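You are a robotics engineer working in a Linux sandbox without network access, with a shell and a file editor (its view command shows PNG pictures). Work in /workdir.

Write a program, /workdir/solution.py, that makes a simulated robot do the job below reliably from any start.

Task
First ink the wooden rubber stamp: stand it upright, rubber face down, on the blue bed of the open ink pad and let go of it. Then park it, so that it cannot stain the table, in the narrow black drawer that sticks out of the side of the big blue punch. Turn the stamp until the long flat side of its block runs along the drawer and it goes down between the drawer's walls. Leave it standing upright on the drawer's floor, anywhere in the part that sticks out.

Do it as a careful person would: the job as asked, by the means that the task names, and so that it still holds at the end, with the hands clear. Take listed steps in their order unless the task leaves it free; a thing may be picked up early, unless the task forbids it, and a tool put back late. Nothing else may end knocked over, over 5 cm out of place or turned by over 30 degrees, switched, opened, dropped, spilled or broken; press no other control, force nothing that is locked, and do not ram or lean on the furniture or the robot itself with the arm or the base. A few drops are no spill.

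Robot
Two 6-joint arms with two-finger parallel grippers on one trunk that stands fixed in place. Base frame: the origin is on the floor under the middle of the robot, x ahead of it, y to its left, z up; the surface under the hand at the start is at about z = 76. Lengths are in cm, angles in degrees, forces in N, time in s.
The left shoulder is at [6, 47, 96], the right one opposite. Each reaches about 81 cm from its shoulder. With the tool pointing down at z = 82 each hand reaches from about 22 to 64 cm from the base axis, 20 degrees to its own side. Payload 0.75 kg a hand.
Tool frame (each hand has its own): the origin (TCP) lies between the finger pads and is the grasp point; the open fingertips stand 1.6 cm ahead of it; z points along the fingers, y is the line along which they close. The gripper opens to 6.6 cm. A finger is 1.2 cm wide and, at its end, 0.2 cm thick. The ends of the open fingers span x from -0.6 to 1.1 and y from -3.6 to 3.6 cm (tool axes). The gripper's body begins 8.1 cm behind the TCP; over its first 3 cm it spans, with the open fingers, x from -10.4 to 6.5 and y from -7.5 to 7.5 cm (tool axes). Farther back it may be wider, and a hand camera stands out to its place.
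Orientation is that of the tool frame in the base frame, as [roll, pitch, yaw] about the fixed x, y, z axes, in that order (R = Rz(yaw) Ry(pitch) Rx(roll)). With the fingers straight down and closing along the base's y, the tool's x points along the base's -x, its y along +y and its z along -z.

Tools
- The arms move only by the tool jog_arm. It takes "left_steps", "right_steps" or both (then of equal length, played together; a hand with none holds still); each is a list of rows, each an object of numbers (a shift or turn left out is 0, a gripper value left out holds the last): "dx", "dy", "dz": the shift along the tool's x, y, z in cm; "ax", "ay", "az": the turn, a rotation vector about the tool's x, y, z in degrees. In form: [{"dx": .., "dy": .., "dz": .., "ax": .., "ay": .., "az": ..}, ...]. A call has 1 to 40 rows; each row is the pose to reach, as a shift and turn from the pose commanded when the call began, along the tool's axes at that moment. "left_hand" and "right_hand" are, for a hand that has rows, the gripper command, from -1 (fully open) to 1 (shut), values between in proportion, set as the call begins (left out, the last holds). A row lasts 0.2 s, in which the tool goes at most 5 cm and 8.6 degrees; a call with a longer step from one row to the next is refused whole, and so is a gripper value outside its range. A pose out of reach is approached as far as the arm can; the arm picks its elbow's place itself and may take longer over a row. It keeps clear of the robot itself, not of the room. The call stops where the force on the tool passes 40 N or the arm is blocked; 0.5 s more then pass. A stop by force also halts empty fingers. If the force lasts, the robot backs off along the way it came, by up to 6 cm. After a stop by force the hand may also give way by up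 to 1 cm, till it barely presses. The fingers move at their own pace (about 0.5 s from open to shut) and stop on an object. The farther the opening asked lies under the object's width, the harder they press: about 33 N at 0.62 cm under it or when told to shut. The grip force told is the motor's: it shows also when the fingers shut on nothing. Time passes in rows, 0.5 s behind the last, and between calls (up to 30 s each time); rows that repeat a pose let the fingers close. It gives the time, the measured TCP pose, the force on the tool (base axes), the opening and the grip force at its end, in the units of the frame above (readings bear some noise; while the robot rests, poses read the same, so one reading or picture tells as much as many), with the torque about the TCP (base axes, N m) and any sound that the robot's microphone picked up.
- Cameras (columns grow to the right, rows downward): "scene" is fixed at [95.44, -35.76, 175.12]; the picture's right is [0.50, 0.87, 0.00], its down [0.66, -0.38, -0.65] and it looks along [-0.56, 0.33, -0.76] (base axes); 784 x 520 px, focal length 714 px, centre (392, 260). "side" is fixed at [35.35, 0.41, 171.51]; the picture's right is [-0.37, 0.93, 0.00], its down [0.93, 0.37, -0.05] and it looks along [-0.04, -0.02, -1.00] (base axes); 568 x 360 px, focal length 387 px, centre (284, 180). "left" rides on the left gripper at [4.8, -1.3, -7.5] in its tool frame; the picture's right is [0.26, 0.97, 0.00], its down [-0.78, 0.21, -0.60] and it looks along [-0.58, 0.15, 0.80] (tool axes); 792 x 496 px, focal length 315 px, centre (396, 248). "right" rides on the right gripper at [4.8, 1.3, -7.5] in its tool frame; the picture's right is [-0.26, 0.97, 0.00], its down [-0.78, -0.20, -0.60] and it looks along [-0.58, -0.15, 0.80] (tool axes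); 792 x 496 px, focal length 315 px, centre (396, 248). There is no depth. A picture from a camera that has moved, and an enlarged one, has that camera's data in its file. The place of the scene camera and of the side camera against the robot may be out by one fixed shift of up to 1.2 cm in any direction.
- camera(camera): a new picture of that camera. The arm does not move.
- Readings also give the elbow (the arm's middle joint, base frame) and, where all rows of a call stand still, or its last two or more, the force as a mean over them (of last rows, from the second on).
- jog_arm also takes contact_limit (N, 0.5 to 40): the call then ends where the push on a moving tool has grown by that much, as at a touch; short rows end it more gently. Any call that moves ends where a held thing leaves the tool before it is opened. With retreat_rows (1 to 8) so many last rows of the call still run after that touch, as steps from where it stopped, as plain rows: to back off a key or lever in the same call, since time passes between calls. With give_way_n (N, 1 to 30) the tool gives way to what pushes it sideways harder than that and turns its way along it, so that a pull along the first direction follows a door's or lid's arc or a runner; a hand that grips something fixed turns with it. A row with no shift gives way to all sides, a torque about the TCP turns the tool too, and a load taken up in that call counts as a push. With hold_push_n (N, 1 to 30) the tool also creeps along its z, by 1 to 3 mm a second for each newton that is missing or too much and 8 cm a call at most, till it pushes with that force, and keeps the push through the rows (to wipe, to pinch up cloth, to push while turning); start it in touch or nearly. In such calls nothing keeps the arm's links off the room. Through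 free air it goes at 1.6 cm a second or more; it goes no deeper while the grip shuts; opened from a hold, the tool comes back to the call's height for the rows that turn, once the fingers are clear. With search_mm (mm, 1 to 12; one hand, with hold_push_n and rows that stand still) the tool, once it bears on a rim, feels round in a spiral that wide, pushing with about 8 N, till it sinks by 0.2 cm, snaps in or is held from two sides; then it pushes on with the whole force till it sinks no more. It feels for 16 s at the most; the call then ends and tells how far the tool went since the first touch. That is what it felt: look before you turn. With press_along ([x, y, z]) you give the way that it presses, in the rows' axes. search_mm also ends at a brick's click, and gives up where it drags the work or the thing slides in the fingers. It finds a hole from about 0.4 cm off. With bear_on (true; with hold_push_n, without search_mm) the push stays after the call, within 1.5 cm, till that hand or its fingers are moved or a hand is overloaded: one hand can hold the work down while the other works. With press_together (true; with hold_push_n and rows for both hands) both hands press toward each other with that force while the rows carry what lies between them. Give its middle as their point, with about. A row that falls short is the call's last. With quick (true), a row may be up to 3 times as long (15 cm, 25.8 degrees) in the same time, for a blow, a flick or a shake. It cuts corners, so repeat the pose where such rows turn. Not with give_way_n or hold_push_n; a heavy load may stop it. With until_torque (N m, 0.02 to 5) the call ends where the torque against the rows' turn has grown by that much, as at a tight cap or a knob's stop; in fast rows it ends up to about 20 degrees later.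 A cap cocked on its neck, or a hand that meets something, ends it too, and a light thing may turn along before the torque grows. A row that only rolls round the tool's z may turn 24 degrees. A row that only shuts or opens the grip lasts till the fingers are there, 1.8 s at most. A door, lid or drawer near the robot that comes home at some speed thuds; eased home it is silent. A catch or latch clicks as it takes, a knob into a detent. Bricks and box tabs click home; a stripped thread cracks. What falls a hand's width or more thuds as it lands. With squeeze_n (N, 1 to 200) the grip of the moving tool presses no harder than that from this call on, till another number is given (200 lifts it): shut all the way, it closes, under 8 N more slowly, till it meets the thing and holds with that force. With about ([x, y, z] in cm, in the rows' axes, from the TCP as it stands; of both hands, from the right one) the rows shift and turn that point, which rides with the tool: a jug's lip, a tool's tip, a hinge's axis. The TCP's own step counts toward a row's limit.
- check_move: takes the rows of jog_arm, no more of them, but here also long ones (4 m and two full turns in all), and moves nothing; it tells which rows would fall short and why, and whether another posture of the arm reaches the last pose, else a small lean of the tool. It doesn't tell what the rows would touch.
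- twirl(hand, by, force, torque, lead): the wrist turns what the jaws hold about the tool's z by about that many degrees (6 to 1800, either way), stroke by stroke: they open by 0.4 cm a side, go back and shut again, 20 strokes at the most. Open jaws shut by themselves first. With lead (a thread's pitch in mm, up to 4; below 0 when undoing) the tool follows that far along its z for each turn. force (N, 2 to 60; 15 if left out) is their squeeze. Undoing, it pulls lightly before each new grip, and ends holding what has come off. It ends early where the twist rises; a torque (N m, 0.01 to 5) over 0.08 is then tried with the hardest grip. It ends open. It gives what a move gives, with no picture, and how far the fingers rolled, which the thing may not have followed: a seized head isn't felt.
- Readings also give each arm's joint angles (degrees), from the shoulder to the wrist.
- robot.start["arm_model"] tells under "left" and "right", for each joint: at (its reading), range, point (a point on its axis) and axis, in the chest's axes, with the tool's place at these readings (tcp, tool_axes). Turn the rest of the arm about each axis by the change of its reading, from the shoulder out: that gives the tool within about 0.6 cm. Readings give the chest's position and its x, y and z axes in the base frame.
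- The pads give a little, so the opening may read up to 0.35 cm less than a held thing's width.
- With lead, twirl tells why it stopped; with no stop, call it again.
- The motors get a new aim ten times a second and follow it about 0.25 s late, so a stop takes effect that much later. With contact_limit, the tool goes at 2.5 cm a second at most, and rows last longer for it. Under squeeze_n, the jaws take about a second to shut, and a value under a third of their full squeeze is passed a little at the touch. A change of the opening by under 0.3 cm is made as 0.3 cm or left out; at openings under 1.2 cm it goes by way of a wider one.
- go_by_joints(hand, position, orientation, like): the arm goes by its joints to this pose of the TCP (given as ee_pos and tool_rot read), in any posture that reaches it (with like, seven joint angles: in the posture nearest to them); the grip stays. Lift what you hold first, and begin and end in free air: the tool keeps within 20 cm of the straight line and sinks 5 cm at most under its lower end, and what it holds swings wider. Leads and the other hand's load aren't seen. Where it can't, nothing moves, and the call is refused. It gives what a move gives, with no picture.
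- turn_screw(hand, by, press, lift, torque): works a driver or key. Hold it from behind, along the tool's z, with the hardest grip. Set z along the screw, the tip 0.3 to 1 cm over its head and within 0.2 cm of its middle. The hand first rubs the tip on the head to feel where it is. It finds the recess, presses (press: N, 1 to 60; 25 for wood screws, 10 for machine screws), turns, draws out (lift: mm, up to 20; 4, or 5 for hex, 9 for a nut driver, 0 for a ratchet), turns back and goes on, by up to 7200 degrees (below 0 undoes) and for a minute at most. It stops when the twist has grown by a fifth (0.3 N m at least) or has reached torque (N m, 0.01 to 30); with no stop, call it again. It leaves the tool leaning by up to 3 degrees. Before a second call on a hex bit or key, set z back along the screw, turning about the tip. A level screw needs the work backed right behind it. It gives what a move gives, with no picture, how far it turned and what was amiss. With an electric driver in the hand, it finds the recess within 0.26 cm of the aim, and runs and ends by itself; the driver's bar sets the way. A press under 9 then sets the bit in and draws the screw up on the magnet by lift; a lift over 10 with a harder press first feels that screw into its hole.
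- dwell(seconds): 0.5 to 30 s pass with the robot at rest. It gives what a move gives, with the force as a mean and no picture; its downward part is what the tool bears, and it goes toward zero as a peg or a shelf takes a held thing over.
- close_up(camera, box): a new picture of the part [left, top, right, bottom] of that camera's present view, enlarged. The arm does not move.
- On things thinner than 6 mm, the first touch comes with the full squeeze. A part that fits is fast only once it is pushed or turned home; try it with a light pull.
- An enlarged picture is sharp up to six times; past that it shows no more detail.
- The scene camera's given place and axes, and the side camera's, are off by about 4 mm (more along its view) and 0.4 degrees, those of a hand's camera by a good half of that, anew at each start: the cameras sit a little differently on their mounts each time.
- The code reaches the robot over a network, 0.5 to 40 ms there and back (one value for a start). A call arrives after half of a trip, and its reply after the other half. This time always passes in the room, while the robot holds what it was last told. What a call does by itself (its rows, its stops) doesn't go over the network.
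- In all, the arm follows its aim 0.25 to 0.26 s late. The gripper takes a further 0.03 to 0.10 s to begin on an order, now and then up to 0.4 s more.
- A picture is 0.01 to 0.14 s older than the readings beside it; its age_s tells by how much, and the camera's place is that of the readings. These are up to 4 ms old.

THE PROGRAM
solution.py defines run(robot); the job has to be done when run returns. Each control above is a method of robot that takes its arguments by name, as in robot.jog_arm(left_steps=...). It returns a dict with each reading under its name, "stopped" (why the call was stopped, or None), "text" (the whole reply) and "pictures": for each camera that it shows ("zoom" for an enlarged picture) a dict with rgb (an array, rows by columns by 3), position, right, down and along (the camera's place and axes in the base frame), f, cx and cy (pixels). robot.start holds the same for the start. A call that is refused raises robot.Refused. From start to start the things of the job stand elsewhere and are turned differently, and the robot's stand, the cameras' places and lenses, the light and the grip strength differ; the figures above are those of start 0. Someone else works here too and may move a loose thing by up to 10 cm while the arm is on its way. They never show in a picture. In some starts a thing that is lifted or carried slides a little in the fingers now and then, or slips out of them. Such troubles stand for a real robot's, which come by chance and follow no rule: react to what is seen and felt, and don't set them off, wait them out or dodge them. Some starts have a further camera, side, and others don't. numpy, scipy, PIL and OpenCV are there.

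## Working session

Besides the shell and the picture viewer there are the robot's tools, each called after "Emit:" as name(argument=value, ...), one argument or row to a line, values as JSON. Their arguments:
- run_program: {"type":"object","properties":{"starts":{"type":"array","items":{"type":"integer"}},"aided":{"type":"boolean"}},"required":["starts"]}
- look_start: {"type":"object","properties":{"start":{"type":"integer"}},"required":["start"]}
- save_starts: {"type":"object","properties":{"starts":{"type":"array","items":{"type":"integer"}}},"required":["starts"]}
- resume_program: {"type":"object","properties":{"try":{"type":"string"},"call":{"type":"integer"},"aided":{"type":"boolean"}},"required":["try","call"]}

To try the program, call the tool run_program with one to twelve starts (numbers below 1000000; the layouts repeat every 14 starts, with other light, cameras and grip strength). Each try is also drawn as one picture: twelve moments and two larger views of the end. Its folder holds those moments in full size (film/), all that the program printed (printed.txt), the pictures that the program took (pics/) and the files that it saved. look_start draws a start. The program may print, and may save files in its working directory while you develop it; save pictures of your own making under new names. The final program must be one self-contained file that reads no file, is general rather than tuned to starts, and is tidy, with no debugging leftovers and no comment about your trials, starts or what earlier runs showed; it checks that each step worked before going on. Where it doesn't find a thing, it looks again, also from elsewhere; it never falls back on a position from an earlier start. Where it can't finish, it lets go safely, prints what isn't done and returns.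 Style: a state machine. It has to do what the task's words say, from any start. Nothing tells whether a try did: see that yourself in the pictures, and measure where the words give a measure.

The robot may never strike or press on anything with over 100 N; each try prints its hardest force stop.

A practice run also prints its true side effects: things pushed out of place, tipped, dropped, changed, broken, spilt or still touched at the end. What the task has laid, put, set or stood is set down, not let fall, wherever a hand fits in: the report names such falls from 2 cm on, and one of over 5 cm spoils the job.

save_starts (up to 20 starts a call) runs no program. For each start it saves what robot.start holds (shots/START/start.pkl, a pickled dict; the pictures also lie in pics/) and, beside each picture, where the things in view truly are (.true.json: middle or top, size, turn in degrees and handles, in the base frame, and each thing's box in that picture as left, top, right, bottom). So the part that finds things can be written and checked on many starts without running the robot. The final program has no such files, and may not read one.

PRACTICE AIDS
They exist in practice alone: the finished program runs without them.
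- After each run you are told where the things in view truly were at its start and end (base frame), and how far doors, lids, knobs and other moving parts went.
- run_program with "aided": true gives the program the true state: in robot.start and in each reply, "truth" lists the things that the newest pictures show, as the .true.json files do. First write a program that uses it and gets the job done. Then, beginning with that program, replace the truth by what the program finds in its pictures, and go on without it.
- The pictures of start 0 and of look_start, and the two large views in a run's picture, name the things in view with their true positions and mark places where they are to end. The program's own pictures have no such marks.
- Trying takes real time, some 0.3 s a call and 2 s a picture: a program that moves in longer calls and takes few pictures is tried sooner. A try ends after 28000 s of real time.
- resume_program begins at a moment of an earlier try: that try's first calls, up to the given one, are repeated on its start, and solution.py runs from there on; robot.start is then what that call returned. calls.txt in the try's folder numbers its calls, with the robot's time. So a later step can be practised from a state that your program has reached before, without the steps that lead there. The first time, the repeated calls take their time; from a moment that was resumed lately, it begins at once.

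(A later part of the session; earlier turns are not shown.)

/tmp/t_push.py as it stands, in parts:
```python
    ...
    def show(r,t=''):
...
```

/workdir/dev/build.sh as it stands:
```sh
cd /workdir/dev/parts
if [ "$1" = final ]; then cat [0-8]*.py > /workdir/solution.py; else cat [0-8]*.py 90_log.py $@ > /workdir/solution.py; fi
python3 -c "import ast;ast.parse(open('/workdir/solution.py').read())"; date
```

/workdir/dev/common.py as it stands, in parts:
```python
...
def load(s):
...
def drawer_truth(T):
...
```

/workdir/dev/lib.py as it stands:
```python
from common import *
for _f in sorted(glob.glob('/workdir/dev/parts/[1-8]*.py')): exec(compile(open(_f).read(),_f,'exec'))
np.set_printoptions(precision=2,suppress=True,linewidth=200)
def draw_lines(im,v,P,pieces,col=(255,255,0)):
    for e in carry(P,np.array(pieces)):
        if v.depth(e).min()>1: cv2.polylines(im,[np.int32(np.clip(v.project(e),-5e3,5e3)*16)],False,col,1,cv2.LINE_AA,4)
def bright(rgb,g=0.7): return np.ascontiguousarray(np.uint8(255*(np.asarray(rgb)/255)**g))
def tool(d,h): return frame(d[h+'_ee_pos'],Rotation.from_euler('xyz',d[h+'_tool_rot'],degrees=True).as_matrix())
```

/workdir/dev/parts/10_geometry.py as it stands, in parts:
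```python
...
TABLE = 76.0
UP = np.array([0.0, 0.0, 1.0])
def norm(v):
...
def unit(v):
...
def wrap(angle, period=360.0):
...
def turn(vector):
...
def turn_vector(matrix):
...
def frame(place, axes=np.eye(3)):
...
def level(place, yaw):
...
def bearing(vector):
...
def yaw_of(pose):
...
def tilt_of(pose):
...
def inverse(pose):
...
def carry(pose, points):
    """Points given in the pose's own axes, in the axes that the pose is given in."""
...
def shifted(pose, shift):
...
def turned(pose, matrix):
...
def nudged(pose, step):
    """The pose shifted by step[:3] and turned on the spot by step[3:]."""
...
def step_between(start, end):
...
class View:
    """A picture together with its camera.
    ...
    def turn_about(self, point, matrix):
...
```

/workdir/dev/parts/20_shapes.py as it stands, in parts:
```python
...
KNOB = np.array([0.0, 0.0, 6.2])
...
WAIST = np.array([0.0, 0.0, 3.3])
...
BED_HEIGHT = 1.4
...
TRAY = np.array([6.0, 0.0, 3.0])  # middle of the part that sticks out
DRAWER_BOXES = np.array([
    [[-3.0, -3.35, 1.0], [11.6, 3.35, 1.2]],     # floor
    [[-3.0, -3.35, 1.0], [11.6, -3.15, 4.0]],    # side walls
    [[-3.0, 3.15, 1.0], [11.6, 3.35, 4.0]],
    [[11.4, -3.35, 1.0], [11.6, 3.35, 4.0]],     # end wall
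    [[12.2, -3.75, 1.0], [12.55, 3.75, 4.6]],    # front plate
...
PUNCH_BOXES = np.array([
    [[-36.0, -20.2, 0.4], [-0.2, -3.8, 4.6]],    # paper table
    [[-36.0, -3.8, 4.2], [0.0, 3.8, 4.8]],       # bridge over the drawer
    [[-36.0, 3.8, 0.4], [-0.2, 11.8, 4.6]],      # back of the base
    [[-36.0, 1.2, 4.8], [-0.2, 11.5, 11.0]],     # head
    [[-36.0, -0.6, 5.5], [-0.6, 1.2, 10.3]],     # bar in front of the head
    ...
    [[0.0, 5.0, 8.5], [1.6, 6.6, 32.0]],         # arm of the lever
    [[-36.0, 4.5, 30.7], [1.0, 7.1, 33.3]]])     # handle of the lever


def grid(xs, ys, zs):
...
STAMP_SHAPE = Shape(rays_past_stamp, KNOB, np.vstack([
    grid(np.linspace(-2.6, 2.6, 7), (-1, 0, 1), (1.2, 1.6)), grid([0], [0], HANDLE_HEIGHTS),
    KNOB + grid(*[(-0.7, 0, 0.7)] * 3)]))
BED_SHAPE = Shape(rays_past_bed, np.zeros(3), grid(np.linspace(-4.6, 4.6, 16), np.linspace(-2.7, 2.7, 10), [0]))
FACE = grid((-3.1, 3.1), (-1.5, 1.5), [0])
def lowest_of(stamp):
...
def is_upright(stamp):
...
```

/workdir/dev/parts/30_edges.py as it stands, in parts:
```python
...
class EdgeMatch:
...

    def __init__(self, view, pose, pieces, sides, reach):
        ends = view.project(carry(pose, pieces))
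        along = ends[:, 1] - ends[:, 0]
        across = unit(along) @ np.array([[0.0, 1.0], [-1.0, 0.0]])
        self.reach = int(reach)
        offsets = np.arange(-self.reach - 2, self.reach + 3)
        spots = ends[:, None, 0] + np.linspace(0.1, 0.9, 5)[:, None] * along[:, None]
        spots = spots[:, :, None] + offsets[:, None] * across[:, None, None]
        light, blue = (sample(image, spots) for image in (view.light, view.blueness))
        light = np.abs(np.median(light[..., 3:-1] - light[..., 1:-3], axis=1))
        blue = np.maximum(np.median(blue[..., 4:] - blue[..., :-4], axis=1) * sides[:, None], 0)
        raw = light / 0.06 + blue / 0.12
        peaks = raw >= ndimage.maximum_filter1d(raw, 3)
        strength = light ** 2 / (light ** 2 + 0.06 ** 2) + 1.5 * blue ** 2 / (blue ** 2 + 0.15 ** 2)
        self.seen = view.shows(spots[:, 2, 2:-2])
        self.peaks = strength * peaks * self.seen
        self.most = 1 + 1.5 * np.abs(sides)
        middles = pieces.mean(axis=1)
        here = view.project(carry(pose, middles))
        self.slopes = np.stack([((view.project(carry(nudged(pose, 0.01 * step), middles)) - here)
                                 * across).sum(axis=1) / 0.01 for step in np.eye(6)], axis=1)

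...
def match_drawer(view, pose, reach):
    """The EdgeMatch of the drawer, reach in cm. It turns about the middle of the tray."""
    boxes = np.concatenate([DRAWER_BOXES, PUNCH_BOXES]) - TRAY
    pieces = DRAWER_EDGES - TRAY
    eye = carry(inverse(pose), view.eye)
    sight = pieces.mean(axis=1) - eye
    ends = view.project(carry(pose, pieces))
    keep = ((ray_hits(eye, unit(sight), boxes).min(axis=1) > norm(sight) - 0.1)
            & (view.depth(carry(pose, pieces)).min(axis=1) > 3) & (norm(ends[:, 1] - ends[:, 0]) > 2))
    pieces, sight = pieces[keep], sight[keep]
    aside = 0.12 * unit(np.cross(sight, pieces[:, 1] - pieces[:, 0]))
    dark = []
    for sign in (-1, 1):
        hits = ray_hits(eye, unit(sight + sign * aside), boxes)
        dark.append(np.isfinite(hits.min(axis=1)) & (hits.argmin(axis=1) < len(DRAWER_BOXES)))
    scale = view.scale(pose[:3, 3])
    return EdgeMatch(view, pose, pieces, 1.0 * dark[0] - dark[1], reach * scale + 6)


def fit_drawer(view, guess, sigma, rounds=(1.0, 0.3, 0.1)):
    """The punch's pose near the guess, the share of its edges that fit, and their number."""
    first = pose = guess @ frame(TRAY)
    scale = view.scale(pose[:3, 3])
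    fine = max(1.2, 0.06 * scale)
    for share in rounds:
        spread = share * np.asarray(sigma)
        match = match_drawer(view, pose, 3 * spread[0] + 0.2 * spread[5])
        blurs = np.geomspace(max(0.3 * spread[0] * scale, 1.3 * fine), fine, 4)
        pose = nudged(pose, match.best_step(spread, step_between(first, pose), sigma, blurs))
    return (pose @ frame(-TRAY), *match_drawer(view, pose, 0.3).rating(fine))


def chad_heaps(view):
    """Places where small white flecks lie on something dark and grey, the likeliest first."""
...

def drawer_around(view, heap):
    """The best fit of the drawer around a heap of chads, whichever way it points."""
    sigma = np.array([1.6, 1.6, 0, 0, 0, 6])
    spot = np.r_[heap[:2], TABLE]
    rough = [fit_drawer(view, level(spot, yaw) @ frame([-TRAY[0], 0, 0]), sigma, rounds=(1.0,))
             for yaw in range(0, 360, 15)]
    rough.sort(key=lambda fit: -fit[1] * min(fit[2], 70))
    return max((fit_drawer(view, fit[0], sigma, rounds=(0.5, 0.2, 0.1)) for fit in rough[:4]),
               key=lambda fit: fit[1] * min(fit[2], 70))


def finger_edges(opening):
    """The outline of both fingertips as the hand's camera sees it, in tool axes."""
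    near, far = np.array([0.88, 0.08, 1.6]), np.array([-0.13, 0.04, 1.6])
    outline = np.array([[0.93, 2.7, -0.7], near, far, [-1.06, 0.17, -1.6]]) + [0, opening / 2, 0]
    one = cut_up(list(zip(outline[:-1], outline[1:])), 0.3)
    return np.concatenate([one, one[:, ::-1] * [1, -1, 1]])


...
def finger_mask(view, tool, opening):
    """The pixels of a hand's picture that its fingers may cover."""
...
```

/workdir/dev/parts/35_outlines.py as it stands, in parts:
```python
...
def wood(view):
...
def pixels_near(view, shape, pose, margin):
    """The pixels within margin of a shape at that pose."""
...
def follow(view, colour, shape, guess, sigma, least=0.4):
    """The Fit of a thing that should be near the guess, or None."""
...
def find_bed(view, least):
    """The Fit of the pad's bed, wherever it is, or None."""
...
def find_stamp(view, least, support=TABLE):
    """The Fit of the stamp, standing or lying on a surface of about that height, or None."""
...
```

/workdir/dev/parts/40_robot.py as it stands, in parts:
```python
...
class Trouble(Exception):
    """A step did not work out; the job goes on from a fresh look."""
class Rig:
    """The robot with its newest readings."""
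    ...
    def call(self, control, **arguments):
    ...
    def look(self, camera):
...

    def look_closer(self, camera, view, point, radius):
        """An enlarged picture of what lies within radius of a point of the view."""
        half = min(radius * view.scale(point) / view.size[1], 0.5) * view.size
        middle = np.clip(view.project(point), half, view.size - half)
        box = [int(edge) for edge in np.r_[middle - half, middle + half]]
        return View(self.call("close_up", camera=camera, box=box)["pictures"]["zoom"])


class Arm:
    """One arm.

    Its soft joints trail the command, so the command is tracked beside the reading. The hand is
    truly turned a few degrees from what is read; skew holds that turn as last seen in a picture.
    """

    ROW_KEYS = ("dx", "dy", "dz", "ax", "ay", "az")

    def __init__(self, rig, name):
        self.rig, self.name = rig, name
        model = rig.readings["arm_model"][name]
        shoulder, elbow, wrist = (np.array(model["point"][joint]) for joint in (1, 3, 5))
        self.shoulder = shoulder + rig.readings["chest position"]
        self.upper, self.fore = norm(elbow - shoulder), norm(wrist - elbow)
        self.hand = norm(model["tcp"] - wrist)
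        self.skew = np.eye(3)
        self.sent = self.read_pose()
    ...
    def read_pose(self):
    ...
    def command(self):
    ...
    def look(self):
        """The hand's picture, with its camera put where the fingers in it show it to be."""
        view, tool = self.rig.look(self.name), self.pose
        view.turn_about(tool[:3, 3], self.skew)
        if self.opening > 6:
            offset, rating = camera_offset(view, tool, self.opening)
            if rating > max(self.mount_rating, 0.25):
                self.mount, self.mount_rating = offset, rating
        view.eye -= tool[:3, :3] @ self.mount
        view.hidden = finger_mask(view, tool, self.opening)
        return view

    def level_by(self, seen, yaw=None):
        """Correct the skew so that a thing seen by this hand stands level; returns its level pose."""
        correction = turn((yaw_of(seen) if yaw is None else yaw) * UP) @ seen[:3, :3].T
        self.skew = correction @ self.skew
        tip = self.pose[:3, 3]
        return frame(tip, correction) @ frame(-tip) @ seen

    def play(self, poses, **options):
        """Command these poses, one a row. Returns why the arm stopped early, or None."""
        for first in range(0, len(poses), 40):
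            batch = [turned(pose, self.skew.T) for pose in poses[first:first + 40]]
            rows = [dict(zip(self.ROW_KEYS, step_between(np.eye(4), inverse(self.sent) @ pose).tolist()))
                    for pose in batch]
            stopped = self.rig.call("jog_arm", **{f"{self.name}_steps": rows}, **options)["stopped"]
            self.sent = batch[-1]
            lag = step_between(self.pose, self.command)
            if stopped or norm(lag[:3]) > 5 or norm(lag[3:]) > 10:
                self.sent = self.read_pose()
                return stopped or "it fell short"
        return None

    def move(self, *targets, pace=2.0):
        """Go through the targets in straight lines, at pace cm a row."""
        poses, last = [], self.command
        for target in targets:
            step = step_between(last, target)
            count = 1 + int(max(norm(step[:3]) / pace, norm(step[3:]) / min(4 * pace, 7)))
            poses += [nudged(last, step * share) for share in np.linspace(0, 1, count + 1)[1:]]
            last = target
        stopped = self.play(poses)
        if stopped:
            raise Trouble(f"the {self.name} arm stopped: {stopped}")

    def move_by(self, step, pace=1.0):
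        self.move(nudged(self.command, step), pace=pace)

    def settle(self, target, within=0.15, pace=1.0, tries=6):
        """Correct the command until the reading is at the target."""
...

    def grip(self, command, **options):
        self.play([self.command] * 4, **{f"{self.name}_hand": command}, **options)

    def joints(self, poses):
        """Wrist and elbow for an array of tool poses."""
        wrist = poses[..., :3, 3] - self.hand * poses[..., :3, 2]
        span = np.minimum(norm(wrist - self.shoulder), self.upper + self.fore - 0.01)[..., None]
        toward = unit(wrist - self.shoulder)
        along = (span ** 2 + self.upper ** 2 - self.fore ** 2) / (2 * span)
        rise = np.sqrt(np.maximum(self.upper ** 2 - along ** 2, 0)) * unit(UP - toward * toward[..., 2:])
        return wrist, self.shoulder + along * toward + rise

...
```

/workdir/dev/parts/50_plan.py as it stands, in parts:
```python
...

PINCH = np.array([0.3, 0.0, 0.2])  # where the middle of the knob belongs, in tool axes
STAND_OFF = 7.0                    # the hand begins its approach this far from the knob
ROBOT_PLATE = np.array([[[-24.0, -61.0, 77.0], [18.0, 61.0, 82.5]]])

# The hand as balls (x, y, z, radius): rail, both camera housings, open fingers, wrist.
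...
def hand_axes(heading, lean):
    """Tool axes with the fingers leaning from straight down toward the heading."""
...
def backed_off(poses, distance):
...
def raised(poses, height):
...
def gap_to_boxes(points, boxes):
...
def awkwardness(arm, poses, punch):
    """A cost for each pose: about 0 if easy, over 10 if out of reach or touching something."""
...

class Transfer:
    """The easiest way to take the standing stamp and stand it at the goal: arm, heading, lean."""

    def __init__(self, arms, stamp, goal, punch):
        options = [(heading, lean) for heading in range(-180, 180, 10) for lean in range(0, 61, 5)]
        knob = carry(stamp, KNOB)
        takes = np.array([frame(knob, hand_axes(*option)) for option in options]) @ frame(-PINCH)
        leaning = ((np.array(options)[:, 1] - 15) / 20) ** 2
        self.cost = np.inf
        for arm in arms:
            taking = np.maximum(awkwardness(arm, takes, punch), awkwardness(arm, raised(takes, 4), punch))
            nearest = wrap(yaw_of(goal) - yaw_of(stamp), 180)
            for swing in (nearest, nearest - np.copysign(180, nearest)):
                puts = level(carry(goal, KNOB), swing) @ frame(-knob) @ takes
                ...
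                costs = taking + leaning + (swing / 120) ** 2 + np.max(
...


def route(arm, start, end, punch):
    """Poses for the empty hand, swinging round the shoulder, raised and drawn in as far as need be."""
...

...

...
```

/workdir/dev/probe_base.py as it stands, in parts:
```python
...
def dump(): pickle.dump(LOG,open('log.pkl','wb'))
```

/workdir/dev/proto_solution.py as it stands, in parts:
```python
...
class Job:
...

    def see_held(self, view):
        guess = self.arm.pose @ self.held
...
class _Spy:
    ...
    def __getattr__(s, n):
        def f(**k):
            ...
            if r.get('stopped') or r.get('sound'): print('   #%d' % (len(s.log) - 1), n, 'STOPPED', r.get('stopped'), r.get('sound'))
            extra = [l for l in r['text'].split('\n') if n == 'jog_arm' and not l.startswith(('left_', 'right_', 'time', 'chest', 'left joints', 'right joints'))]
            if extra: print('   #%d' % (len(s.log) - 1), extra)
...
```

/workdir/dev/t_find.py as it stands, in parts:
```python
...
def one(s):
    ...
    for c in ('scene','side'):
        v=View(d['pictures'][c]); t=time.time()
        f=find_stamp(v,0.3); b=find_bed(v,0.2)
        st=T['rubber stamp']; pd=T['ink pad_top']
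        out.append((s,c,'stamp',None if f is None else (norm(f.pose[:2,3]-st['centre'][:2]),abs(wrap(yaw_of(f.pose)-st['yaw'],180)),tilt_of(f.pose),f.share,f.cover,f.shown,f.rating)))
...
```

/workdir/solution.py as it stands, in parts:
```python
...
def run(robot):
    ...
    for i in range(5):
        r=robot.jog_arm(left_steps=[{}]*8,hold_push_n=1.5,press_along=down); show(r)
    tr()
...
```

```bash
cd /workdir/dev
python3 - <<'E'
p='/workdir/dev/parts/40_robot.py'; s=open(p).read()
a=s.index('    def look_closer'); b=s.index('class Arm:')
s=s[:a]+'''    def look_closer(self, camera, box):
        reply = self.call("close_up", camera=camera, box=[int(edge) for edge in box])
        return View(reply["pictures"]["zoom"])


'''+s[b:]
s=s.replace('''        view.hidden = finger_mask(view, tool, self.opening)
''','''        view.hidden = finger_mask(view, tool, self.opening)
        view.slack = np.array([2.0, 4.0, 4.0])
''')
a=s.index('    def level_by'); b=s.index('    def play')
s=s[:a]+'''    def level_by(self, seen):
        """Correct the skew so that a thing seen by this hand stands level; returns its level pose."""
        correction = turn(yaw_of(seen) * UP) @ seen[:3, :3].T
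        if norm(turn_vector(correction @ self.skew)) > 9:
            return seen
        self.skew = correction @ self.skew
        tip = self.pose[:3, 3]
        return frame(tip, correction) @ frame(-tip) @ seen

'''+s[b:]
a=s.index('    def play'); b=s.index('    def move_by')
s=s[:a]+'''    def play(self, poses, **options):
        """Command these poses, one a row."""
        for first in range(0, len(poses), 40):
            batch = [turned(pose, self.skew.T) for pose in poses[first:first + 40]]
            steps = [step_between(np.eye(4), inverse(self.sent) @ pose).round(4) for pose in batch]
            rows = [dict(zip(self.ROW_KEYS, step.tolist())) for step in steps]
            stopped = self.rig.call("jog_arm", **{f"{self.name}_steps": rows}, **options)["stopped"]
            self.sent = batch[-1]
            lag = step_between(self.pose, self.command)
            if stopped or norm(lag[:3]) > 5 or norm(lag[3:]) > 10:
                self.sent = self.read_pose()
                raise Trouble(f"the {self.name} arm stopped: {stopped or 'it fell short'}")

    def move(self, *targets, pace=2.0):
        """Go through the targets in straight lines, at pace cm a row."""
        poses, last = [], self.command
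        for target in targets:
            step = step_between(last, target)
            count = 1 + int(max(norm(step[:3]) / pace, norm(step[3:]) / min(4 * pace, 7)))
            poses += [nudged(last, step * share) for share in np.linspace(0, 1, count + 1)[1:]]
            last = target
        self.play(poses)

'''+s[b:]
a=s.index('    def grip'); b=s.index('    def joints')
s=s[:a]+'''    def sink(self, deepest):
        """Creep straight down until something bears the hand, at most to that height."""
        line, idle = self.pose[:3, 3], 0
        while idle < 2:
            before = self.pose[:3, 3]
            if before[2] < deepest:
                raise Trouble("nothing was felt under the stamp")
            aside = (line - before) * [1, 1, 0] * (0.7 if idle == 0 else 0)
            self.play([shifted(self.command, aside)] * 7, hold_push_n=1.5,
                      press_along=(-self.command[2, :3]).tolist())
            self.sent = shifted(self.sent, (self.pose[2, 3] - self.PRESS_LAG - self.sent[2, 3]) * UP)
            idle = idle + 1 if before[2] - self.pose[2, 3] < 0.3 else 0

    def open(self):
        self.play([self.command] * 4, **{f"{self.name}_hand": -1})

    def shut(self):
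        self.play([self.command] * 4, **{f"{self.name}_hand": 1})

'''+s[b:]
s=s.replace('''"ay", "az")
''','''"ay", "az")
    PRESS_LAG = 0.8  # how far the command lies below a hand that presses lightly
''')
open(p,'w').write(s)

p='/workdir/dev/parts/50_plan.py'; s=open(p).read()
s=s.replace('''PINCH = np.array([0.3, 0.0, 0.2])  # where the middle of the knob belongs, in tool axes
STAND_OFF = 7.0                    # the hand begins its approach this far from the knob
''','''STAND_OFF = 7.0     # the hand begins its approach this far from the knob
TOO_AWKWARD = 25.0  # a way that costs more than this is not tried
''')
a=s.index('class Transfer'); b=s.index('def route')
s=s[:a]+'''def grasp_pose(stamp, axes):
    """The tool with the knob between its pads; a low knob is taken nearer to the fingertips."""
    return frame(carry(stamp, KNOB), axes) @ frame([-0.2, 0, 0.3 if tilt_of(stamp) < 45 else -0.5])


def righting(stamp):
    """The shortest turn that stands the stamp upright."""
    return unit(np.cross(stamp[:3, 2], UP)) * tilt_of(stamp)


def carrying(stamp, end, swing, punch, count):
    """Poses of the stamp on its way to hang over the end, low but clear of the drawer's walls."""
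    knob, poses = carry(stamp, KNOB), []
    for share in np.linspace(0, 1, count):
        axes = turn(share * swing * UP) @ turn(share * righting(stamp)) @ stamp[:3, :3]
        pose = frame(knob + share * (end - knob), axes) @ frame(-KNOB)
        gap = gap_to_boxes(carry(inverse(punch), pose[:3, 3]) * [1, 1, 0] + 3 * UP, ALL_BOXES)
        poses.append(raised(pose, TABLE + np.interp(gap, [6, 10], [5.8, 4.0]) - lowest_of(pose)))
    return np.array(poses)


def easiest_carry(arm, grasps, extra, stamp, goal, punch):
    """The cost, the grasp and the swing about the vertical that stand the stamp at the goal best."""
    nearest = wrap(yaw_of(goal) - yaw_of(turned(stamp, turn(righting(stamp)))), 180)
    ways = []
    for swing in (nearest, nearest - np.copysign(180, nearest)):
        path = carrying(stamp, goal[:3, 3], swing, punch, 5)
        path = [*path, frame(goal[:3, 3], path[-1, :3, :3])]
        costs = extra + (swing / 120) ** 2 + np.max(
            [awkwardness(arm, pose @ inverse(stamp) @ grasps, punch) for pose in path], axis=0)
        ways.append((costs.min(), grasps[costs.argmin()], swing))
    return min(ways, key=lambda way: way[0])


def easiest_grasp(arm, stamp, goal, punch):
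    """The cost and the tool pose of the best grasp for taking the stamp to the goal."""
    leans = range(0, 61, 5) if is_upright(stamp) else range(-35, 61, 5)
    options = np.array([(heading, lean) for heading in range(-180, 180, 10) for lean in leans])
    grasps = np.array([grasp_pose(stamp, hand_axes(*option)) for option in options])
    handle = stamp[:3, 2] @ grasps[:, :3, :3]
    slant = np.degrees(np.arctan2(-handle[:, 0], -handle[:, 2]))
    usable = (np.abs(handle[:, 1]) < 0.35) & (np.abs(slant) < 70)
    extra = ((slant - 15) / 20) ** 2 * (1 if is_upright(stamp) else 0.2) + np.maximum(
        awkwardness(arm, grasps, punch), awkwardness(arm, backed_off(grasps, STAND_OFF), punch))
    return easiest_carry(arm, grasps[usable], extra[usable], stamp, goal, punch)[:2]


'''+s[b:]
s=s.replace('''        boxes = np.concatenate([DRAWER_BOXES, PUNCH_BOXES])
        gaps = np.minimum(gaps, gap_to_boxes(carry(inverse(punch), balls), boxes))''','''        gaps = np.minimum(gaps, gap_to_boxes(carry(inverse(punch), balls), ALL_BOXES))''')
open(p,'w').write(s)

p='/workdir/dev/parts/20_shapes.py'; s=open(p).read()
s=s.replace('''# handle of the lever
''','''# handle of the lever
ALL_BOXES = np.concatenate([DRAWER_BOXES, PUNCH_BOXES])
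''')
open(p,'w').write(s)

p='/workdir/dev/parts/30_edges.py'; s=open(p).read()
s=s.replace("boxes = np.concatenate([DRAWER_BOXES, PUNCH_BOXES]) - TRAY","boxes = ALL_BOXES - TRAY")
s=s.replace("sigma = np.array([1.6, 1.6, 0, 0, 0, 6])","sigma = np.r_[1.6, 1.6, view.slack / 2, 6]")
s=s.replace('''def finger_edges''','''def find_punch(view, least):
    """The pose of the punch, wherever its drawer is, or None."""
    for heap in chad_heaps(view):
        pose, rating, count = drawer_around(view, heap)
        if rating > least and count > 50:
            return pose
    return None


def finger_edges''')
open(p,'w').write(s)
E
cat > parts/60_job.py <<'E'
# ---------------------------------------------------------------------------
# The job, as a state machine: each state does one step and returns the next state.
# ---------------------------------------------------------------------------

SPOT_IN_DRAWER = np.array([6.4, 0.0, 1.8])
MOST_SETBACKS = 14


def laid_flat(pose, height):
    return level(np.r_[pose[:2, 3], height], yaw_of(pose))


class Job:
    def __init__(self, robot):
        self.rig = Rig(robot)
        self.stamp = self.bed = self.punch = None  # poses as last seen; None when not known
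        self.arm = self.take = self.held = None    # the working arm, its grasp, the stamp in its hand
        self.bound_for = None                      # "bed", "drawer" or "spare"
        self.spare = None                          # where the stamp can stand between two grasps
        self.doubt = None                          # how far the goal may lie from its pose
        self.inked = self.parked = False
        self.setbacks = []

    def run(self):
        state = self.survey
        while state:
            try:
                state = state()
            except (Trouble, self.rig.robot.Refused) as trouble:
                self.setbacks.append(str(trouble))
                state = self.recover
            if state and len(self.setbacks) > MOST_SETBACKS:
                state = self.give_up

    # --- states ---

    def survey(self):
        """Find whatever is not known, looking from more and more places."""
        for view in self.views():
            if self.stamp is None and (fit := find_stamp(view, 0.5)):
                self.stamp = fit.pose
            if self.bed is None and (fit := find_bed(view, 0.6)):
                self.bed = laid_flat(fit.pose, TABLE + BED_HEIGHT)
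            if self.punch is None and (pose := find_punch(view, 0.58)) is not None:
                self.punch = laid_flat(pose, TABLE)
            missing = [name for name, pose in (("stamp", self.stamp), ("ink pad", self.bed),
                                               ("drawer", self.punch)) if pose is None]
            if not missing:
                return self.choose
        raise Trouble("could not find the " + " or the ".join(missing))

    def choose(self):
        """Choose arm and grasp. A fallen stamp may first have to be stood up somewhere else."""
        self.spare = laid_flat(self.stamp, lowest_of(self.stamp))
        goals = [("drawer", self.punch @ frame(SPOT_IN_DRAWER), 0)] if self.inked else []
        if not (self.inked and is_upright(self.stamp)):
            goals.append(("bed", self.bed, 2 * self.inked))
        if not is_upright(self.stamp):
            goals += [("spare", level(self.spare[:3, 3], yaw), 6) for yaw in range(0, 180, 30)]
        ways = [(*easiest_grasp(arm, self.stamp, goal, self.punch), arm, name, goal, detour)
                for arm in self.rig.arms for name, goal, detour in goals]
        cost, self.take, self.arm, self.bound_for, goal, _ = min(ways, key=lambda way: way[0] + way[-1])
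        if cost > TOO_AWKWARD:
            raise Trouble("no grasp brings the stamp to its place")
        if self.bound_for == "spare":
            self.spare = goal
        return self.approach

    def approach(self):
        for other in self.rig.arms:
            if other is not self.arm:
                self.park(other)
        self.travel(self.arm, backed_off(self.take, STAND_OFF))
        return self.close_in

    def close_in(self):
        """Bring the pads to the knob, looking again after each move."""
        arm = self.arm
        for distance, leeway in ((3.8, 3.5), (0, 1.5), (0, 1.0), (0, 1.0), (0, 1.0)):
            expected = self.stamp
            self.see_stamp(arm.look())
            change = inverse(expected) @ self.stamp
            if norm(carry(change, KNOB) - KNOB) > leeway or tilt_of(change) > 20 or abs(change[0, 0]) < 0.9:
                self.setbacks.append("the stamp was not where it had been seen")
                arm.move(backed_off(grasp_pose(expected, self.take[:3, :3]), STAND_OFF))
                return self.choose
            target = backed_off(grasp_pose(self.stamp, self.take[:3, :3]), distance)
            if distance == 0 and norm(target[:3, 3] - arm.pose[:3, 3]) < 0.3:
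                return self.grasp
            arm.settle(target, 0.2)
        raise Trouble("the fingers did not get to the knob")

    def grasp(self):
        self.held = inverse(self.arm.pose) @ self.stamp
        self.arm.shut()
        self.see_held()
        return self.transfer

    def transfer(self):
        """Lift the stamp and carry it until the goal lies just ahead, in the hand camera's view."""
        arm, stamp = self.arm, self.arm.pose @ self.held
        cost, _, swing = easiest_carry(arm, arm.pose[None], 0, stamp, self.goal, self.punch)
        if cost > TOO_AWKWARD and self.bound_for != "spare":
            self.setbacks.append("the goal was out of reach with that grasp")
            self.bound_for = "spare"
            return self.transfer
        way = (self.goal[:3, 3] - carry(stamp, KNOB)) * [1, 1, 0]
        short = min(norm(way), 0 if self.bound_for == "spare" else 8)
        path = carrying(stamp, self.goal[:3, 3] - short * unit(way), swing, self.punch, 9)
        arm.settle(path[0] @ inverse(self.held), 0.8)
        arm.move(*(path[1:] @ inverse(self.held)), pace=1.5)
        self.doubt = np.array([1.4, 1.4, 0.7, 1.5, 1.5, 3.5])
        return self.align

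    def align(self):
        """Hang the stamp upright over the goal with its block lengthwise."""
        arm, confirmed = self.arm, False
        for _ in range(5):
            seen = self.see_goal(self.see_held())
            confirmed = seen or (confirmed and self.bound_for == "drawer")
            if not confirmed:
                return self.seek_goal
            stamp = arm.pose @ self.held
            yaw = yaw_of(stamp) + wrap(yaw_of(self.goal) - yaw_of(stamp), 180)
            target = level(self.goal[:3, 3] + (3.8 if self.bound_for == "drawer" else 2.2) * UP, yaw)
            miss = step_between(stamp, target)
            if norm(miss[:2]) < 0.4 and norm(miss[3:]) < 4:
                return self.lower
            arm.settle(target @ inverse(self.held), 0.25)
        raise Trouble("the stamp did not come to hang over its place")

    def lower(self):
        arm = self.arm
        landing = arm.pose[2, 3] - (arm.pose @ self.held)[2, 3] + self.goal[2, 3]
        arm.sink(landing - 2.5)
        self.see_held()
        self.stamp = arm.pose @ self.held
        if self.stamp[2, 3] > self.goal[2, 3] + 1.2 or not is_upright(self.stamp):
            raise Trouble("the stamp did not go down flat")
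        return self.release

    def release(self):
        self.let_go()
        return self.check

    def check(self):
        """See whether the stamp, now on its own, stands where it should."""
        view = self.arm.look()
        view.hidden |= pixels_near(view, STAMP_SHAPE, self.see_stamp(view), 0.35)
        if not is_upright(self.stamp):
            raise Trouble("the stamp did not stay upright")
        if self.bound_for == "bed":
            seen = self.see_goal(view)
            corners = carry(inverse(self.bed) @ self.stamp, FACE)
            if not seen or np.any(np.abs(corners) > [5.0, 3.1, 1.2]):
                raise Trouble("the stamp did not stand on the bed")
            self.inked = True
        elif self.bound_for == "drawer":
            corners = carry(inverse(self.goal) @ self.stamp, FACE)
            if np.any(np.abs(corners) > [5.5, 3.2, 1.2]):
                raise Trouble("the stamp did not stand in the drawer")
            self.parked = True
            return self.withdraw
        return self.choose

    def withdraw(self):
        """Take the hands away and make sure that the stamp has stayed."""
        for arm in self.rig.arms:
            self.park(arm)
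        for camera in self.rig.fixed_cameras:
            fit = find_stamp(self.rig.look(camera), 0.6, self.stamp[2, 3])
            if fit and norm(carry(fit.pose, WAIST) - carry(self.stamp, WAIST)) > 6:
                self.parked = False
                raise Trouble("the stamp did not stay in the drawer")
        return None

    def seek_goal(self):
        """The goal is not under the hand: look for it from here, then with the hand out of the way."""
        to_bed = self.bound_for == "bed"
        self.setbacks.append(f"the {self.bound_for} was not where it had been seen")
        for view in self.views_with_load():
            if to_bed and (fit := find_bed(view, 0.6)):
                self.bed = laid_flat(fit.pose, TABLE + BED_HEIGHT)
                return self.transfer
            if not to_bed and (pose := find_punch(view, 0.58)) is not None:
                self.punch = laid_flat(pose, TABLE)
                return self.transfer
        self.bound_for = "spare"
        return self.transfer

    def recover(self):
        """Go on with the stamp if the hand still has it, else clear the hand and look for it."""
        if self.parked:
            return self.withdraw
        if self.holding():
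            return self.transfer
        if self.arm:
            self.let_go()
        self.arm = self.stamp = None
        return self.survey

    def give_up(self):
        """Set down what is held, take the hands away and say what is left to do."""
        steps = [self.set_aside, self.let_go] if self.holding() else []
        for step in steps + [lambda arm=arm: self.park(arm) for arm in self.rig.arms]:
            try:
                step()
            except (Trouble, self.rig.robot.Refused) as trouble:
                print(f"While stopping: {trouble}.")
        undone = ("the hands may not be clear" if self.parked else
                  "the stamp is not parked in the drawer" if self.inked else
                  "the stamp is neither inked nor parked in the drawer")
        print(f"Not done: {undone} ({self.setbacks[-1]}).")
        return None

    # --- looking ---

    @property
    def goal(self):
        if self.bound_for == "drawer":
            return self.punch @ frame(SPOT_IN_DRAWER)
        return self.bed if self.bound_for == "bed" else self.spare

    def views(self):
        """Pictures of the table: as things stand, with the arms aside, enlarged, from the hands."""
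        for camera in self.rig.fixed_cameras:
            yield self.rig.look(camera)
        for arm in self.rig.arms:
            self.park(arm)
        for camera in self.rig.fixed_cameras:
            view = self.rig.look(camera)
            yield view
            for corner in np.array([[0.2, 0.2], [0, 0], [0.4, 0], [0, 0.4], [0.4, 0.4]]):
                yield self.rig.look_closer(camera, np.r_[corner * view.size, (corner + 0.6) * view.size])
        for arm in self.rig.arms:
            for inward, lean in ((50, 25), (50, -10), (0, -10), (0, 25)):
                heading = -np.sign(arm.shoulder[1]) * inward
                self.travel(arm, frame(arm.shoulder + turn(heading * UP) @ [32, 0, 5], hand_axes(heading, lean)))
                yield arm.look()
            self.park(arm)

    def views_with_load(self):
        for _ in range(2):
            yield self.see_held()
            for camera in self.rig.fixed_cameras:
                yield self.rig.look(camera)
            self.hover_at_spare()

    def see_stamp(self, view):
        """Update the free stamp's pose from the hand's view; returns the pose in that view."""
        fit = find_stamp(view, 0.3, lowest_of(self.stamp))
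        if not fit:
            raise Trouble("the hand camera did not show the stamp")
        self.stamp = self.arm.level_by(fit.pose)
        return fit.pose

    def see_held(self):
        """Update how the stamp sits in the fingers; returns the view, with the stamp hidden."""
        arm = self.arm
        if not self.holding():
            raise Trouble("the stamp is not in the fingers")
        view = arm.look()
        fit = follow(view, wood(view), STAMP_SHAPE, arm.pose @ self.held, [0.5, 0.5, 0.5, 10, 10, 10], 0.25)
        if not fit:
            raise Trouble("the stamp could not be made out in the fingers")
        self.held = inverse(arm.pose) @ fit.pose
        view.hidden |= pixels_near(view, STAMP_SHAPE, fit.pose, 0.35)
        return view

    def see_goal(self, view):
        """Update the goal's pose from the hand's view; returns whether it was there."""
        if self.bound_for == "bed":
            fit = follow(view, ink(view), BED_SHAPE, self.bed, self.doubt, 0.5)
            if not fit:
                return False
            self.bed = laid_flat(fit.pose, fit.pose[2, 3])
            self.doubt = np.hypot(fit.doubt, [0.25, 0.25, 0.2, 0.7, 0.7, 1.0])
        elif self.bound_for == "drawer":
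            pose, rating, count = fit_drawer(view, self.punch, self.doubt)
            if rating < 0.45 or count < 15:
                return False
            spot = pose @ frame(SPOT_IN_DRAWER)
            self.punch = laid_flat(spot, spot[2, 3]) @ frame(-SPOT_IN_DRAWER)
            self.doubt = np.array([0.5, 0.5, 0.4, 1.5, 1.5, 2.0])
        return True

    # --- moving ---

    def holding(self):
        return self.held is not None and 1.0 < self.arm.opening < 4.0

    def travel(self, arm, end):
        arm.move(*route(arm, arm.command, end, self.punch), pace=4)

    def park(self, arm):
        rest = frame(arm.shoulder + [25, 0, 4], hand_axes(0, 0))
        if (arm.pose[2, 3] < TABLE + 12 or norm((arm.pose[:3, 3] - arm.shoulder)[:2]) > 28
                or arm is self.arm):
            self.travel(arm, rest)

    def hover_at_spare(self):
        path = carrying(self.arm.pose @ self.held, self.spare[:3, 3], 0, self.punch, 9)
        self.arm.move(*(path @ inverse(self.held)), pace=1.5)

    def set_aside(self):
        self.hover_at_spare()
        self.arm.sink(TABLE)

    def let_go(self):
        """Open the fingers and draw them straight back."""
        arm = self.arm
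        arm.open()
        if arm.opening < 6:
            raise Trouble("the fingers did not open")
        self.held = None
        if arm.pose[2, 3] < TABLE + 13:
            arm.move(raised(backed_off(arm.command, STAND_OFF), 1.0), pace=1.0)


def run(robot):
    Job(robot).run()
E
cat > parts/90_log.py <<'E'


# practice-only logger
import pickle as _pickle, traceback as _tb, io as _io, sys as _sys, functools as _ft
np.set_printoptions(precision=2, suppress=True, linewidth=220)
_run = run
_LOG = []; _NOTES = []; _JOB = []
def _p(P): return None if P is None else '%s y%.0f t%.1f' % (P[:3, 3], yaw_of(P), tilt_of(P))
class _Spy:
    def __init__(s, robot): s._r = robot; s.start = robot.start; s.Refused = robot.Refused; _LOG.append(('start', {}, robot.start))
    def __getattr__(s, n):
        def f(**k):
            r = getattr(s._r, n)(**k); _LOG.append((n, k, r)); i = len(_LOG) - 1
            if r.get('stopped') or r.get('sound'): print('   #%d' % i, n, 'STOPPED', r.get('stopped'), r.get('sound'))
            extra = [l for l in r['text'].split('\n') if n == 'jog_arm' and not l.startswith(('left_', 'right_', 'time', 'chest', 'left joints', 'right joints'))]
            if extra: print('   #%d' % i, extra)
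            if 'hold_push_n' in k:
                h = 'left' if 'left_steps' in k else 'right'; print('   #%d sink' % i, r[h + '_ee_pos'], r[h + '_force'])
            t = [t for t in r.get('truth') or [] if t['name'] == 'rubber stamp']
            b = [t for t in r.get('truth') or [] if t['name'] == 'ink pad' and 'top' in t]
            if r['pictures']: print('   #%d' % i, n, k.get('camera'), *(('true', t[0]['centre'], t[0].get('yaw'), t[0].get('tilt')) if t else ()), *(('pad', b[0]['top'], b[0].get('yaw')) if b else ()))
            return r
        return f
def _wrap(owner, name, show):
    g = globals(); f = g[name] if owner is None else getattr(owner, name)
    @_ft.wraps(f)
    def w(*a, **k):
        if show == 'state': print(name.upper())
        try: r = f(*a, **k)
        except Exception as e:
            if show == 'state': print('  TROUBLE', repr(e))
            raise
        if show != 'state': show(r, *a)
        return r
    g.__setitem__(name, w) if owner is None else setattr(owner, name, w)
def _fit(n):
    def s(r, *a): print('  ', n, r and '%s share %.2f cover %.2f shown %.2f doubt %s' % (_p(r.pose), r.share, r.cover, r.shown, r.doubt))
    return s
for _n in 'survey choose approach close_in grasp transfer align lower release check withdraw seek_goal recover give_up'.split(): _wrap(Job, _n, 'state')
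for _n in 'find_stamp find_bed follow'.split(): _wrap(None, _n, _fit(_n))
_wrap(None, 'drawer_around', lambda r, *a: print('   drawer_around', _p(r[0]), '%.2f' % r[1], r[2]))
_wrap(None, 'fit_drawer', lambda r, v, g, s: v.slack.any() and s[5] < 5 and print('   fit_drawer', _p(r[0] @ frame(SPOT_IN_DRAWER)), step_between(g, r[0]), '%.2f' % r[1], r[2]))
_wrap(None, 'easiest_grasp', lambda r, arm, *a: print('   plan', arm.name, '%.1f' % r[0], 'heading %.0f lean %.0f' % (bearing(r[1][:3, 1]) - 90, 180 - tilt_of(r[1]))))
_wrap(Job, 'see_held', lambda r, j: print('   held', carry(j.held, KNOB), 'axis', j.held[:3, 2], 'open', j.arm.opening))
_wrap(Job, 'see_stamp', lambda r, j, *a: print('   skew', turn_vector(j.arm.skew), 'mount', j.arm.mount))
_wrap(Job, '__init__', lambda r, j, *a: _JOB.append(j))
def _note(r, arm):
    j = _JOB[0]; _NOTES.append(dict(i=len(_LOG) - 1, arm=arm.name, pose=arm.pose, skew=arm.skew, mount=arm.mount, opening=arm.opening, state=[f.name for f in _tb.extract_stack() if f.name in ('close_in', 'grasp', 'align', 'lower', 'check', 'survey', 'seek_goal', 'recover')], **{k: getattr(j, k, None) for k in 'stamp bed punch held bound_for doubt'.split()}))
_wrap(Arm, 'look', _note)
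def run(robot):
    spy = _Spy(robot); out = _sys.stdout; _sys.stdout = buf = _io.StringIO()
    try: _run(spy); print('END inked', _JOB[0].inked, 'parked', _JOB[0].parked, _JOB[0].setbacks)
    except Exception: print(_tb.format_exc())
    finally:
        _sys.stdout = out; open('log.txt', 'w').write(buf.getvalue()); _pickle.dump(_LOG, open('log.pkl', 'wb')); _pickle.dump(_NOTES, open('notes.pkl', 'wb'))
        print('\n'.join(buf.getvalue().strip().split('\n')[-1:])[:400])
E
export OMP_NUM_THREADS=1 OPENBLAS_NUM_THREADS=1; time python3 t_find.py; cat t_plan.py; df -h /workdir | tail -1; du -sh ../runs/008*
```

```text
stamp 200 [[ 0.04  0.01  0.    0.74  0.61  1.    0.45]
 [ 0.27  0.05  0.    0.82  0.96  1.    0.79]
 [ 0.74  0.53  0.    1.    1.    1.    1.  ]
 [ 1.49  4.11  0.    1.    1.    1.    1.  ]
 [ 1.98 18.18  0.    1.    1.    1.    1.  ]]
bed 200 [[0.03 0.   0.   0.63 0.6  1.   0.38]
 [0.24 0.03 0.   0.86 0.97 1.   0.83]
 [0.72 0.3  0.   1.   1.   1.   1.  ]
 [1.37 0.84 0.   1.   1.   1.   1.  ]
 [2.1  3.78 0.   1.   1.   1.   1.  ]]
(20, 'scene', 'stamp') [ 1.22 15.79  0.    0.76  0.65  1.    0.49]
(26, 'scene', 'bed') [0.76 0.24 0.   0.71 0.72 1.   0.51]
(32, 'side', 'bed') [0.7  0.38 0.   0.83 0.84 1.   0.69]
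(51, 'scene', 'stamp') [0.81 0.36 0.   0.76 0.61 1.   0.46]
(51, 'scene', 'bed') [0.83 0.11 0.   0.76 0.91 1.   0.69]
(52, 'side', 'stamp') [0.73 1.99 0.   0.76 0.81 1.   0.61]
(58, 'scene', 'bed') [1.61 3.78 0.   0.63 0.6  1.   0.38]
(118, 'scene', 'stamp') [ 0.99 18.18  0.    0.74  0.61  1.    0.45]
from lib import *
import time
class R: pass
for s in range(14):
    d,T=load(s); r=R(); r.start=d; rig=Rig(r)
    S=level(np.array(T['rubber stamp']['centre'])-3.9*UP,T['rubber stamp']['yaw']); B=level(T['ink pad_top']['top'],T['ink pad_top']['yaw'])
    o,a=drawer_truth(T); D=level(o,np.degrees(a)); G=D@frame([6.3,0,1.5]); txt=f'{s:2d}'
    for A,Z in ((S,B),(B,G)):
        t=Transfer(rig.arms,A,Z,D)
        txt+=f' | {t.arm.name:5s} cost {t.cost:4.1f} head {t.heading:4d} lean {t.lean:2d} swing {t.swing:4.0f} strain {t.arm.strain(raised(t.take,4)):.2f} {t.arm.strain(raised(t.put,5)):.2f} gap {clearance(t.take,D):.1f} {clearance(t.put,D):.1f}'
    print(txt)
/dev/vda        252G  2.3G   79G   3% /
52M	../runs/008_start1
real	0m13.509s
user	0m24.085s
sys	0m0.747s
```

```bash
cd /workdir/dev
python3 - <<'E'
p='/workdir/dev/parts/40_robot.py'; s=open(p).read()
s=s.replace('''    def level_by(self, seen):
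        """Correct the skew so that a thing seen by this hand stands level; returns its level pose."""''','''    def level_by(self, view, seen):
        """Correct skew and view so that a thing seen in it stands level; returns its level pose."""''')
s=s.replace('''        return frame(tip, correction)''','''        view.turn_about(tip, correction)
        return frame(tip, correction)''')
open(p,'w').write(s)
p='/workdir/dev/parts/60_job.py'; s=open(p).read()
s=s.replace('''        view.hidden |= pixels_near(view, STAMP_SHAPE, self.see_stamp(view), 0.35)
''','')
s=s.replace('''        view = self.arm.look()
        if not is_upright''','''        view = self.see_stamp()
        if not is_upright''')
s=s.replace("self.see_stamp(arm.look())","self.see_stamp()")
s=s.replace('''    def see_stamp(self, view):
        """Update the free stamp's pose from the hand's view; returns the pose in that view."""
''','''    def see_stamp(self):
        """Update the free stamp's pose; returns the hand's view, with the stamp hidden."""
        view = self.arm.look()
''')
s=s.replace('''        self.stamp = self.arm.level_by(fit.pose)
        return fit.pose
''','''        self.stamp = self.arm.level_by(view, fit.pose)
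        view.hidden |= pixels_near(view, STAMP_SHAPE, self.stamp, 0.35)
        return view
''')
s=s.replace("find_stamp(view, 0.5)","find_stamp(view, 0.4)")
open(p,'w').write(s)
E
cat > t_plan.py <<'E'
from lib import *
import time
class R: pass
for s in range(14):
    d,T=load(s); r=R(); r.start=d; rig=Rig(r)
    S=level(np.array(T['rubber stamp']['centre'])-3.9*UP,T['rubber stamp']['yaw']); B=level(T['ink pad_top']['top'],T['ink pad_top']['yaw'])
    o,a=drawer_truth(T); D=level(o,np.degrees(a)); G=D@frame(SPOT_IN_DRAWER); txt=f'{s:2d}'; t0=time.time()
    for A,Z in ((S,B),(B,G)):
        txt+=' ||'
        for arm in rig.arms:
            c,t=easiest_grasp(arm,A,Z,D); c2,_,sw=easiest_carry(arm,t[None],0,A,Z,D)
            txt+=f' | {arm.name[0]} {c:5.1f} {c2:5.1f} h{bearing(t[:3,1])-90:4.0f} l{180-tilt_of(t):3.0f} s{sw:4.0f}'
    print(txt,'%.1f'%(time.time()-t0))
E
python3 t_plan.py; sh build.sh
```

```text
 0 || | l   2.9   1.0 h -50 l 40 s -99 | r   0.5   0.5 h -40 l 15 s  81 || | l   4.8   4.3 h-100 l 30 s  99 | r   4.7   2.5 h-230 l 45 s -81 1.0
 1 || | l   0.7   0.1 h -70 l 30 s -38 | r   0.3   0.2 h-250 l 20 s -38 || | l   3.2   2.3 h -20 l 30 s  38 | r  45.1   5.0 h  10 l 60 s  38 1.0
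 2 || | l   5.9   2.0 h -60 l 45 s -46 | r   0.1   0.1 h  70 l 15 s -46 || | l   7.6   5.1 h -50 l 35 s  46 | r   2.4   0.8 h   0 l 40 s  46 1.0
 3 || | l   3.1   1.1 h -80 l 40 s  -1 | r   0.0   0.0 h  40 l 15 s  -1 || | l   4.0   3.0 h  10 l 35 s   1 | r   5.5   1.9 h  30 l 50 s   1 1.0
 4 || | l   1.0   0.4 h -60 l 30 s -74 | r   0.4   0.4 h-220 l 15 s -74 || | l   4.3   4.2 h -80 l 20 s  74 | r  14.9   5.3 h-210 l 60 s-106 1.0
 5 || | l   1.9   0.6 h -40 l 35 s  19 | r   3.4   1.2 h  20 l 40 s  19 || | l   4.0   3.0 h  30 l 35 s -19 | r  66.5  59.1 h  70 l 60 s -19 1.0
 6 || | l 486.6 228.3 h -70 l 60 s -78 | r   1.6   0.6 h   0 l  0 s -78 || | l 418.7 385.0 h-110 l 60 s  78 | r   1.6   1.3 h -20 l 25 s  78 1.0
 7 || | l   1.2   0.6 h -60 l 30 s -93 | r   0.5   0.5 h  30 l 15 s  87 || | l   4.0   3.6 h -90 l 25 s  93 | r  11.5   5.9 h-220 l 60 s -87 0.9
 8 || | l   0.8   0.3 h -60 l 30 s -60 | r   1.8   0.8 h-240 l 35 s -60 || | l   3.7   3.6 h -60 l 20 s  60 | r  29.4  22.8 h  10 l 60 s  60 0.8
 9 || | l   2.3   0.4 h -70 l 40 s -39 | r   0.1   0.1 h  20 l 15 s -39 || | l   4.2   3.2 h -20 l 35 s  39 | r   4.7   2.1 h  10 l 45 s  39 0.8
10 || | l   4.4   1.1 h -40 l 45 s  18 | r   2.2   1.0 h  10 l 35 s  18 || | l   5.6   4.0 h  10 l 40 s -18 | r  12.1   5.1 h  70 l 60 s -18 0.8
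11 || | l   2.5   0.6 h -70 l 40 s -62 | r   0.3   0.3 h  40 l 15 s -62 || | l   4.7   4.5 h -60 l 25 s  62 | r   4.6   2.4 h -20 l 45 s  62 1.0
12 || | l   2.7   0.8 h -50 l 40 s  86 | r   0.5   0.5 h -40 l 15 s  86 || | l   4.7   4.1 h-100 l 30 s  94 | r   4.8   2.5 h-230 l 45 s -86 1.0
13 || | l   0.7   0.1 h -70 l 30 s -23 | r   0.4   0.2 h  90 l 25 s -23 || | l   2.3   1.3 h   0 l 35 s  23 | r  12.3   4.5 h  20 l 60 s  23 1.0
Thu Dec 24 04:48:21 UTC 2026
```

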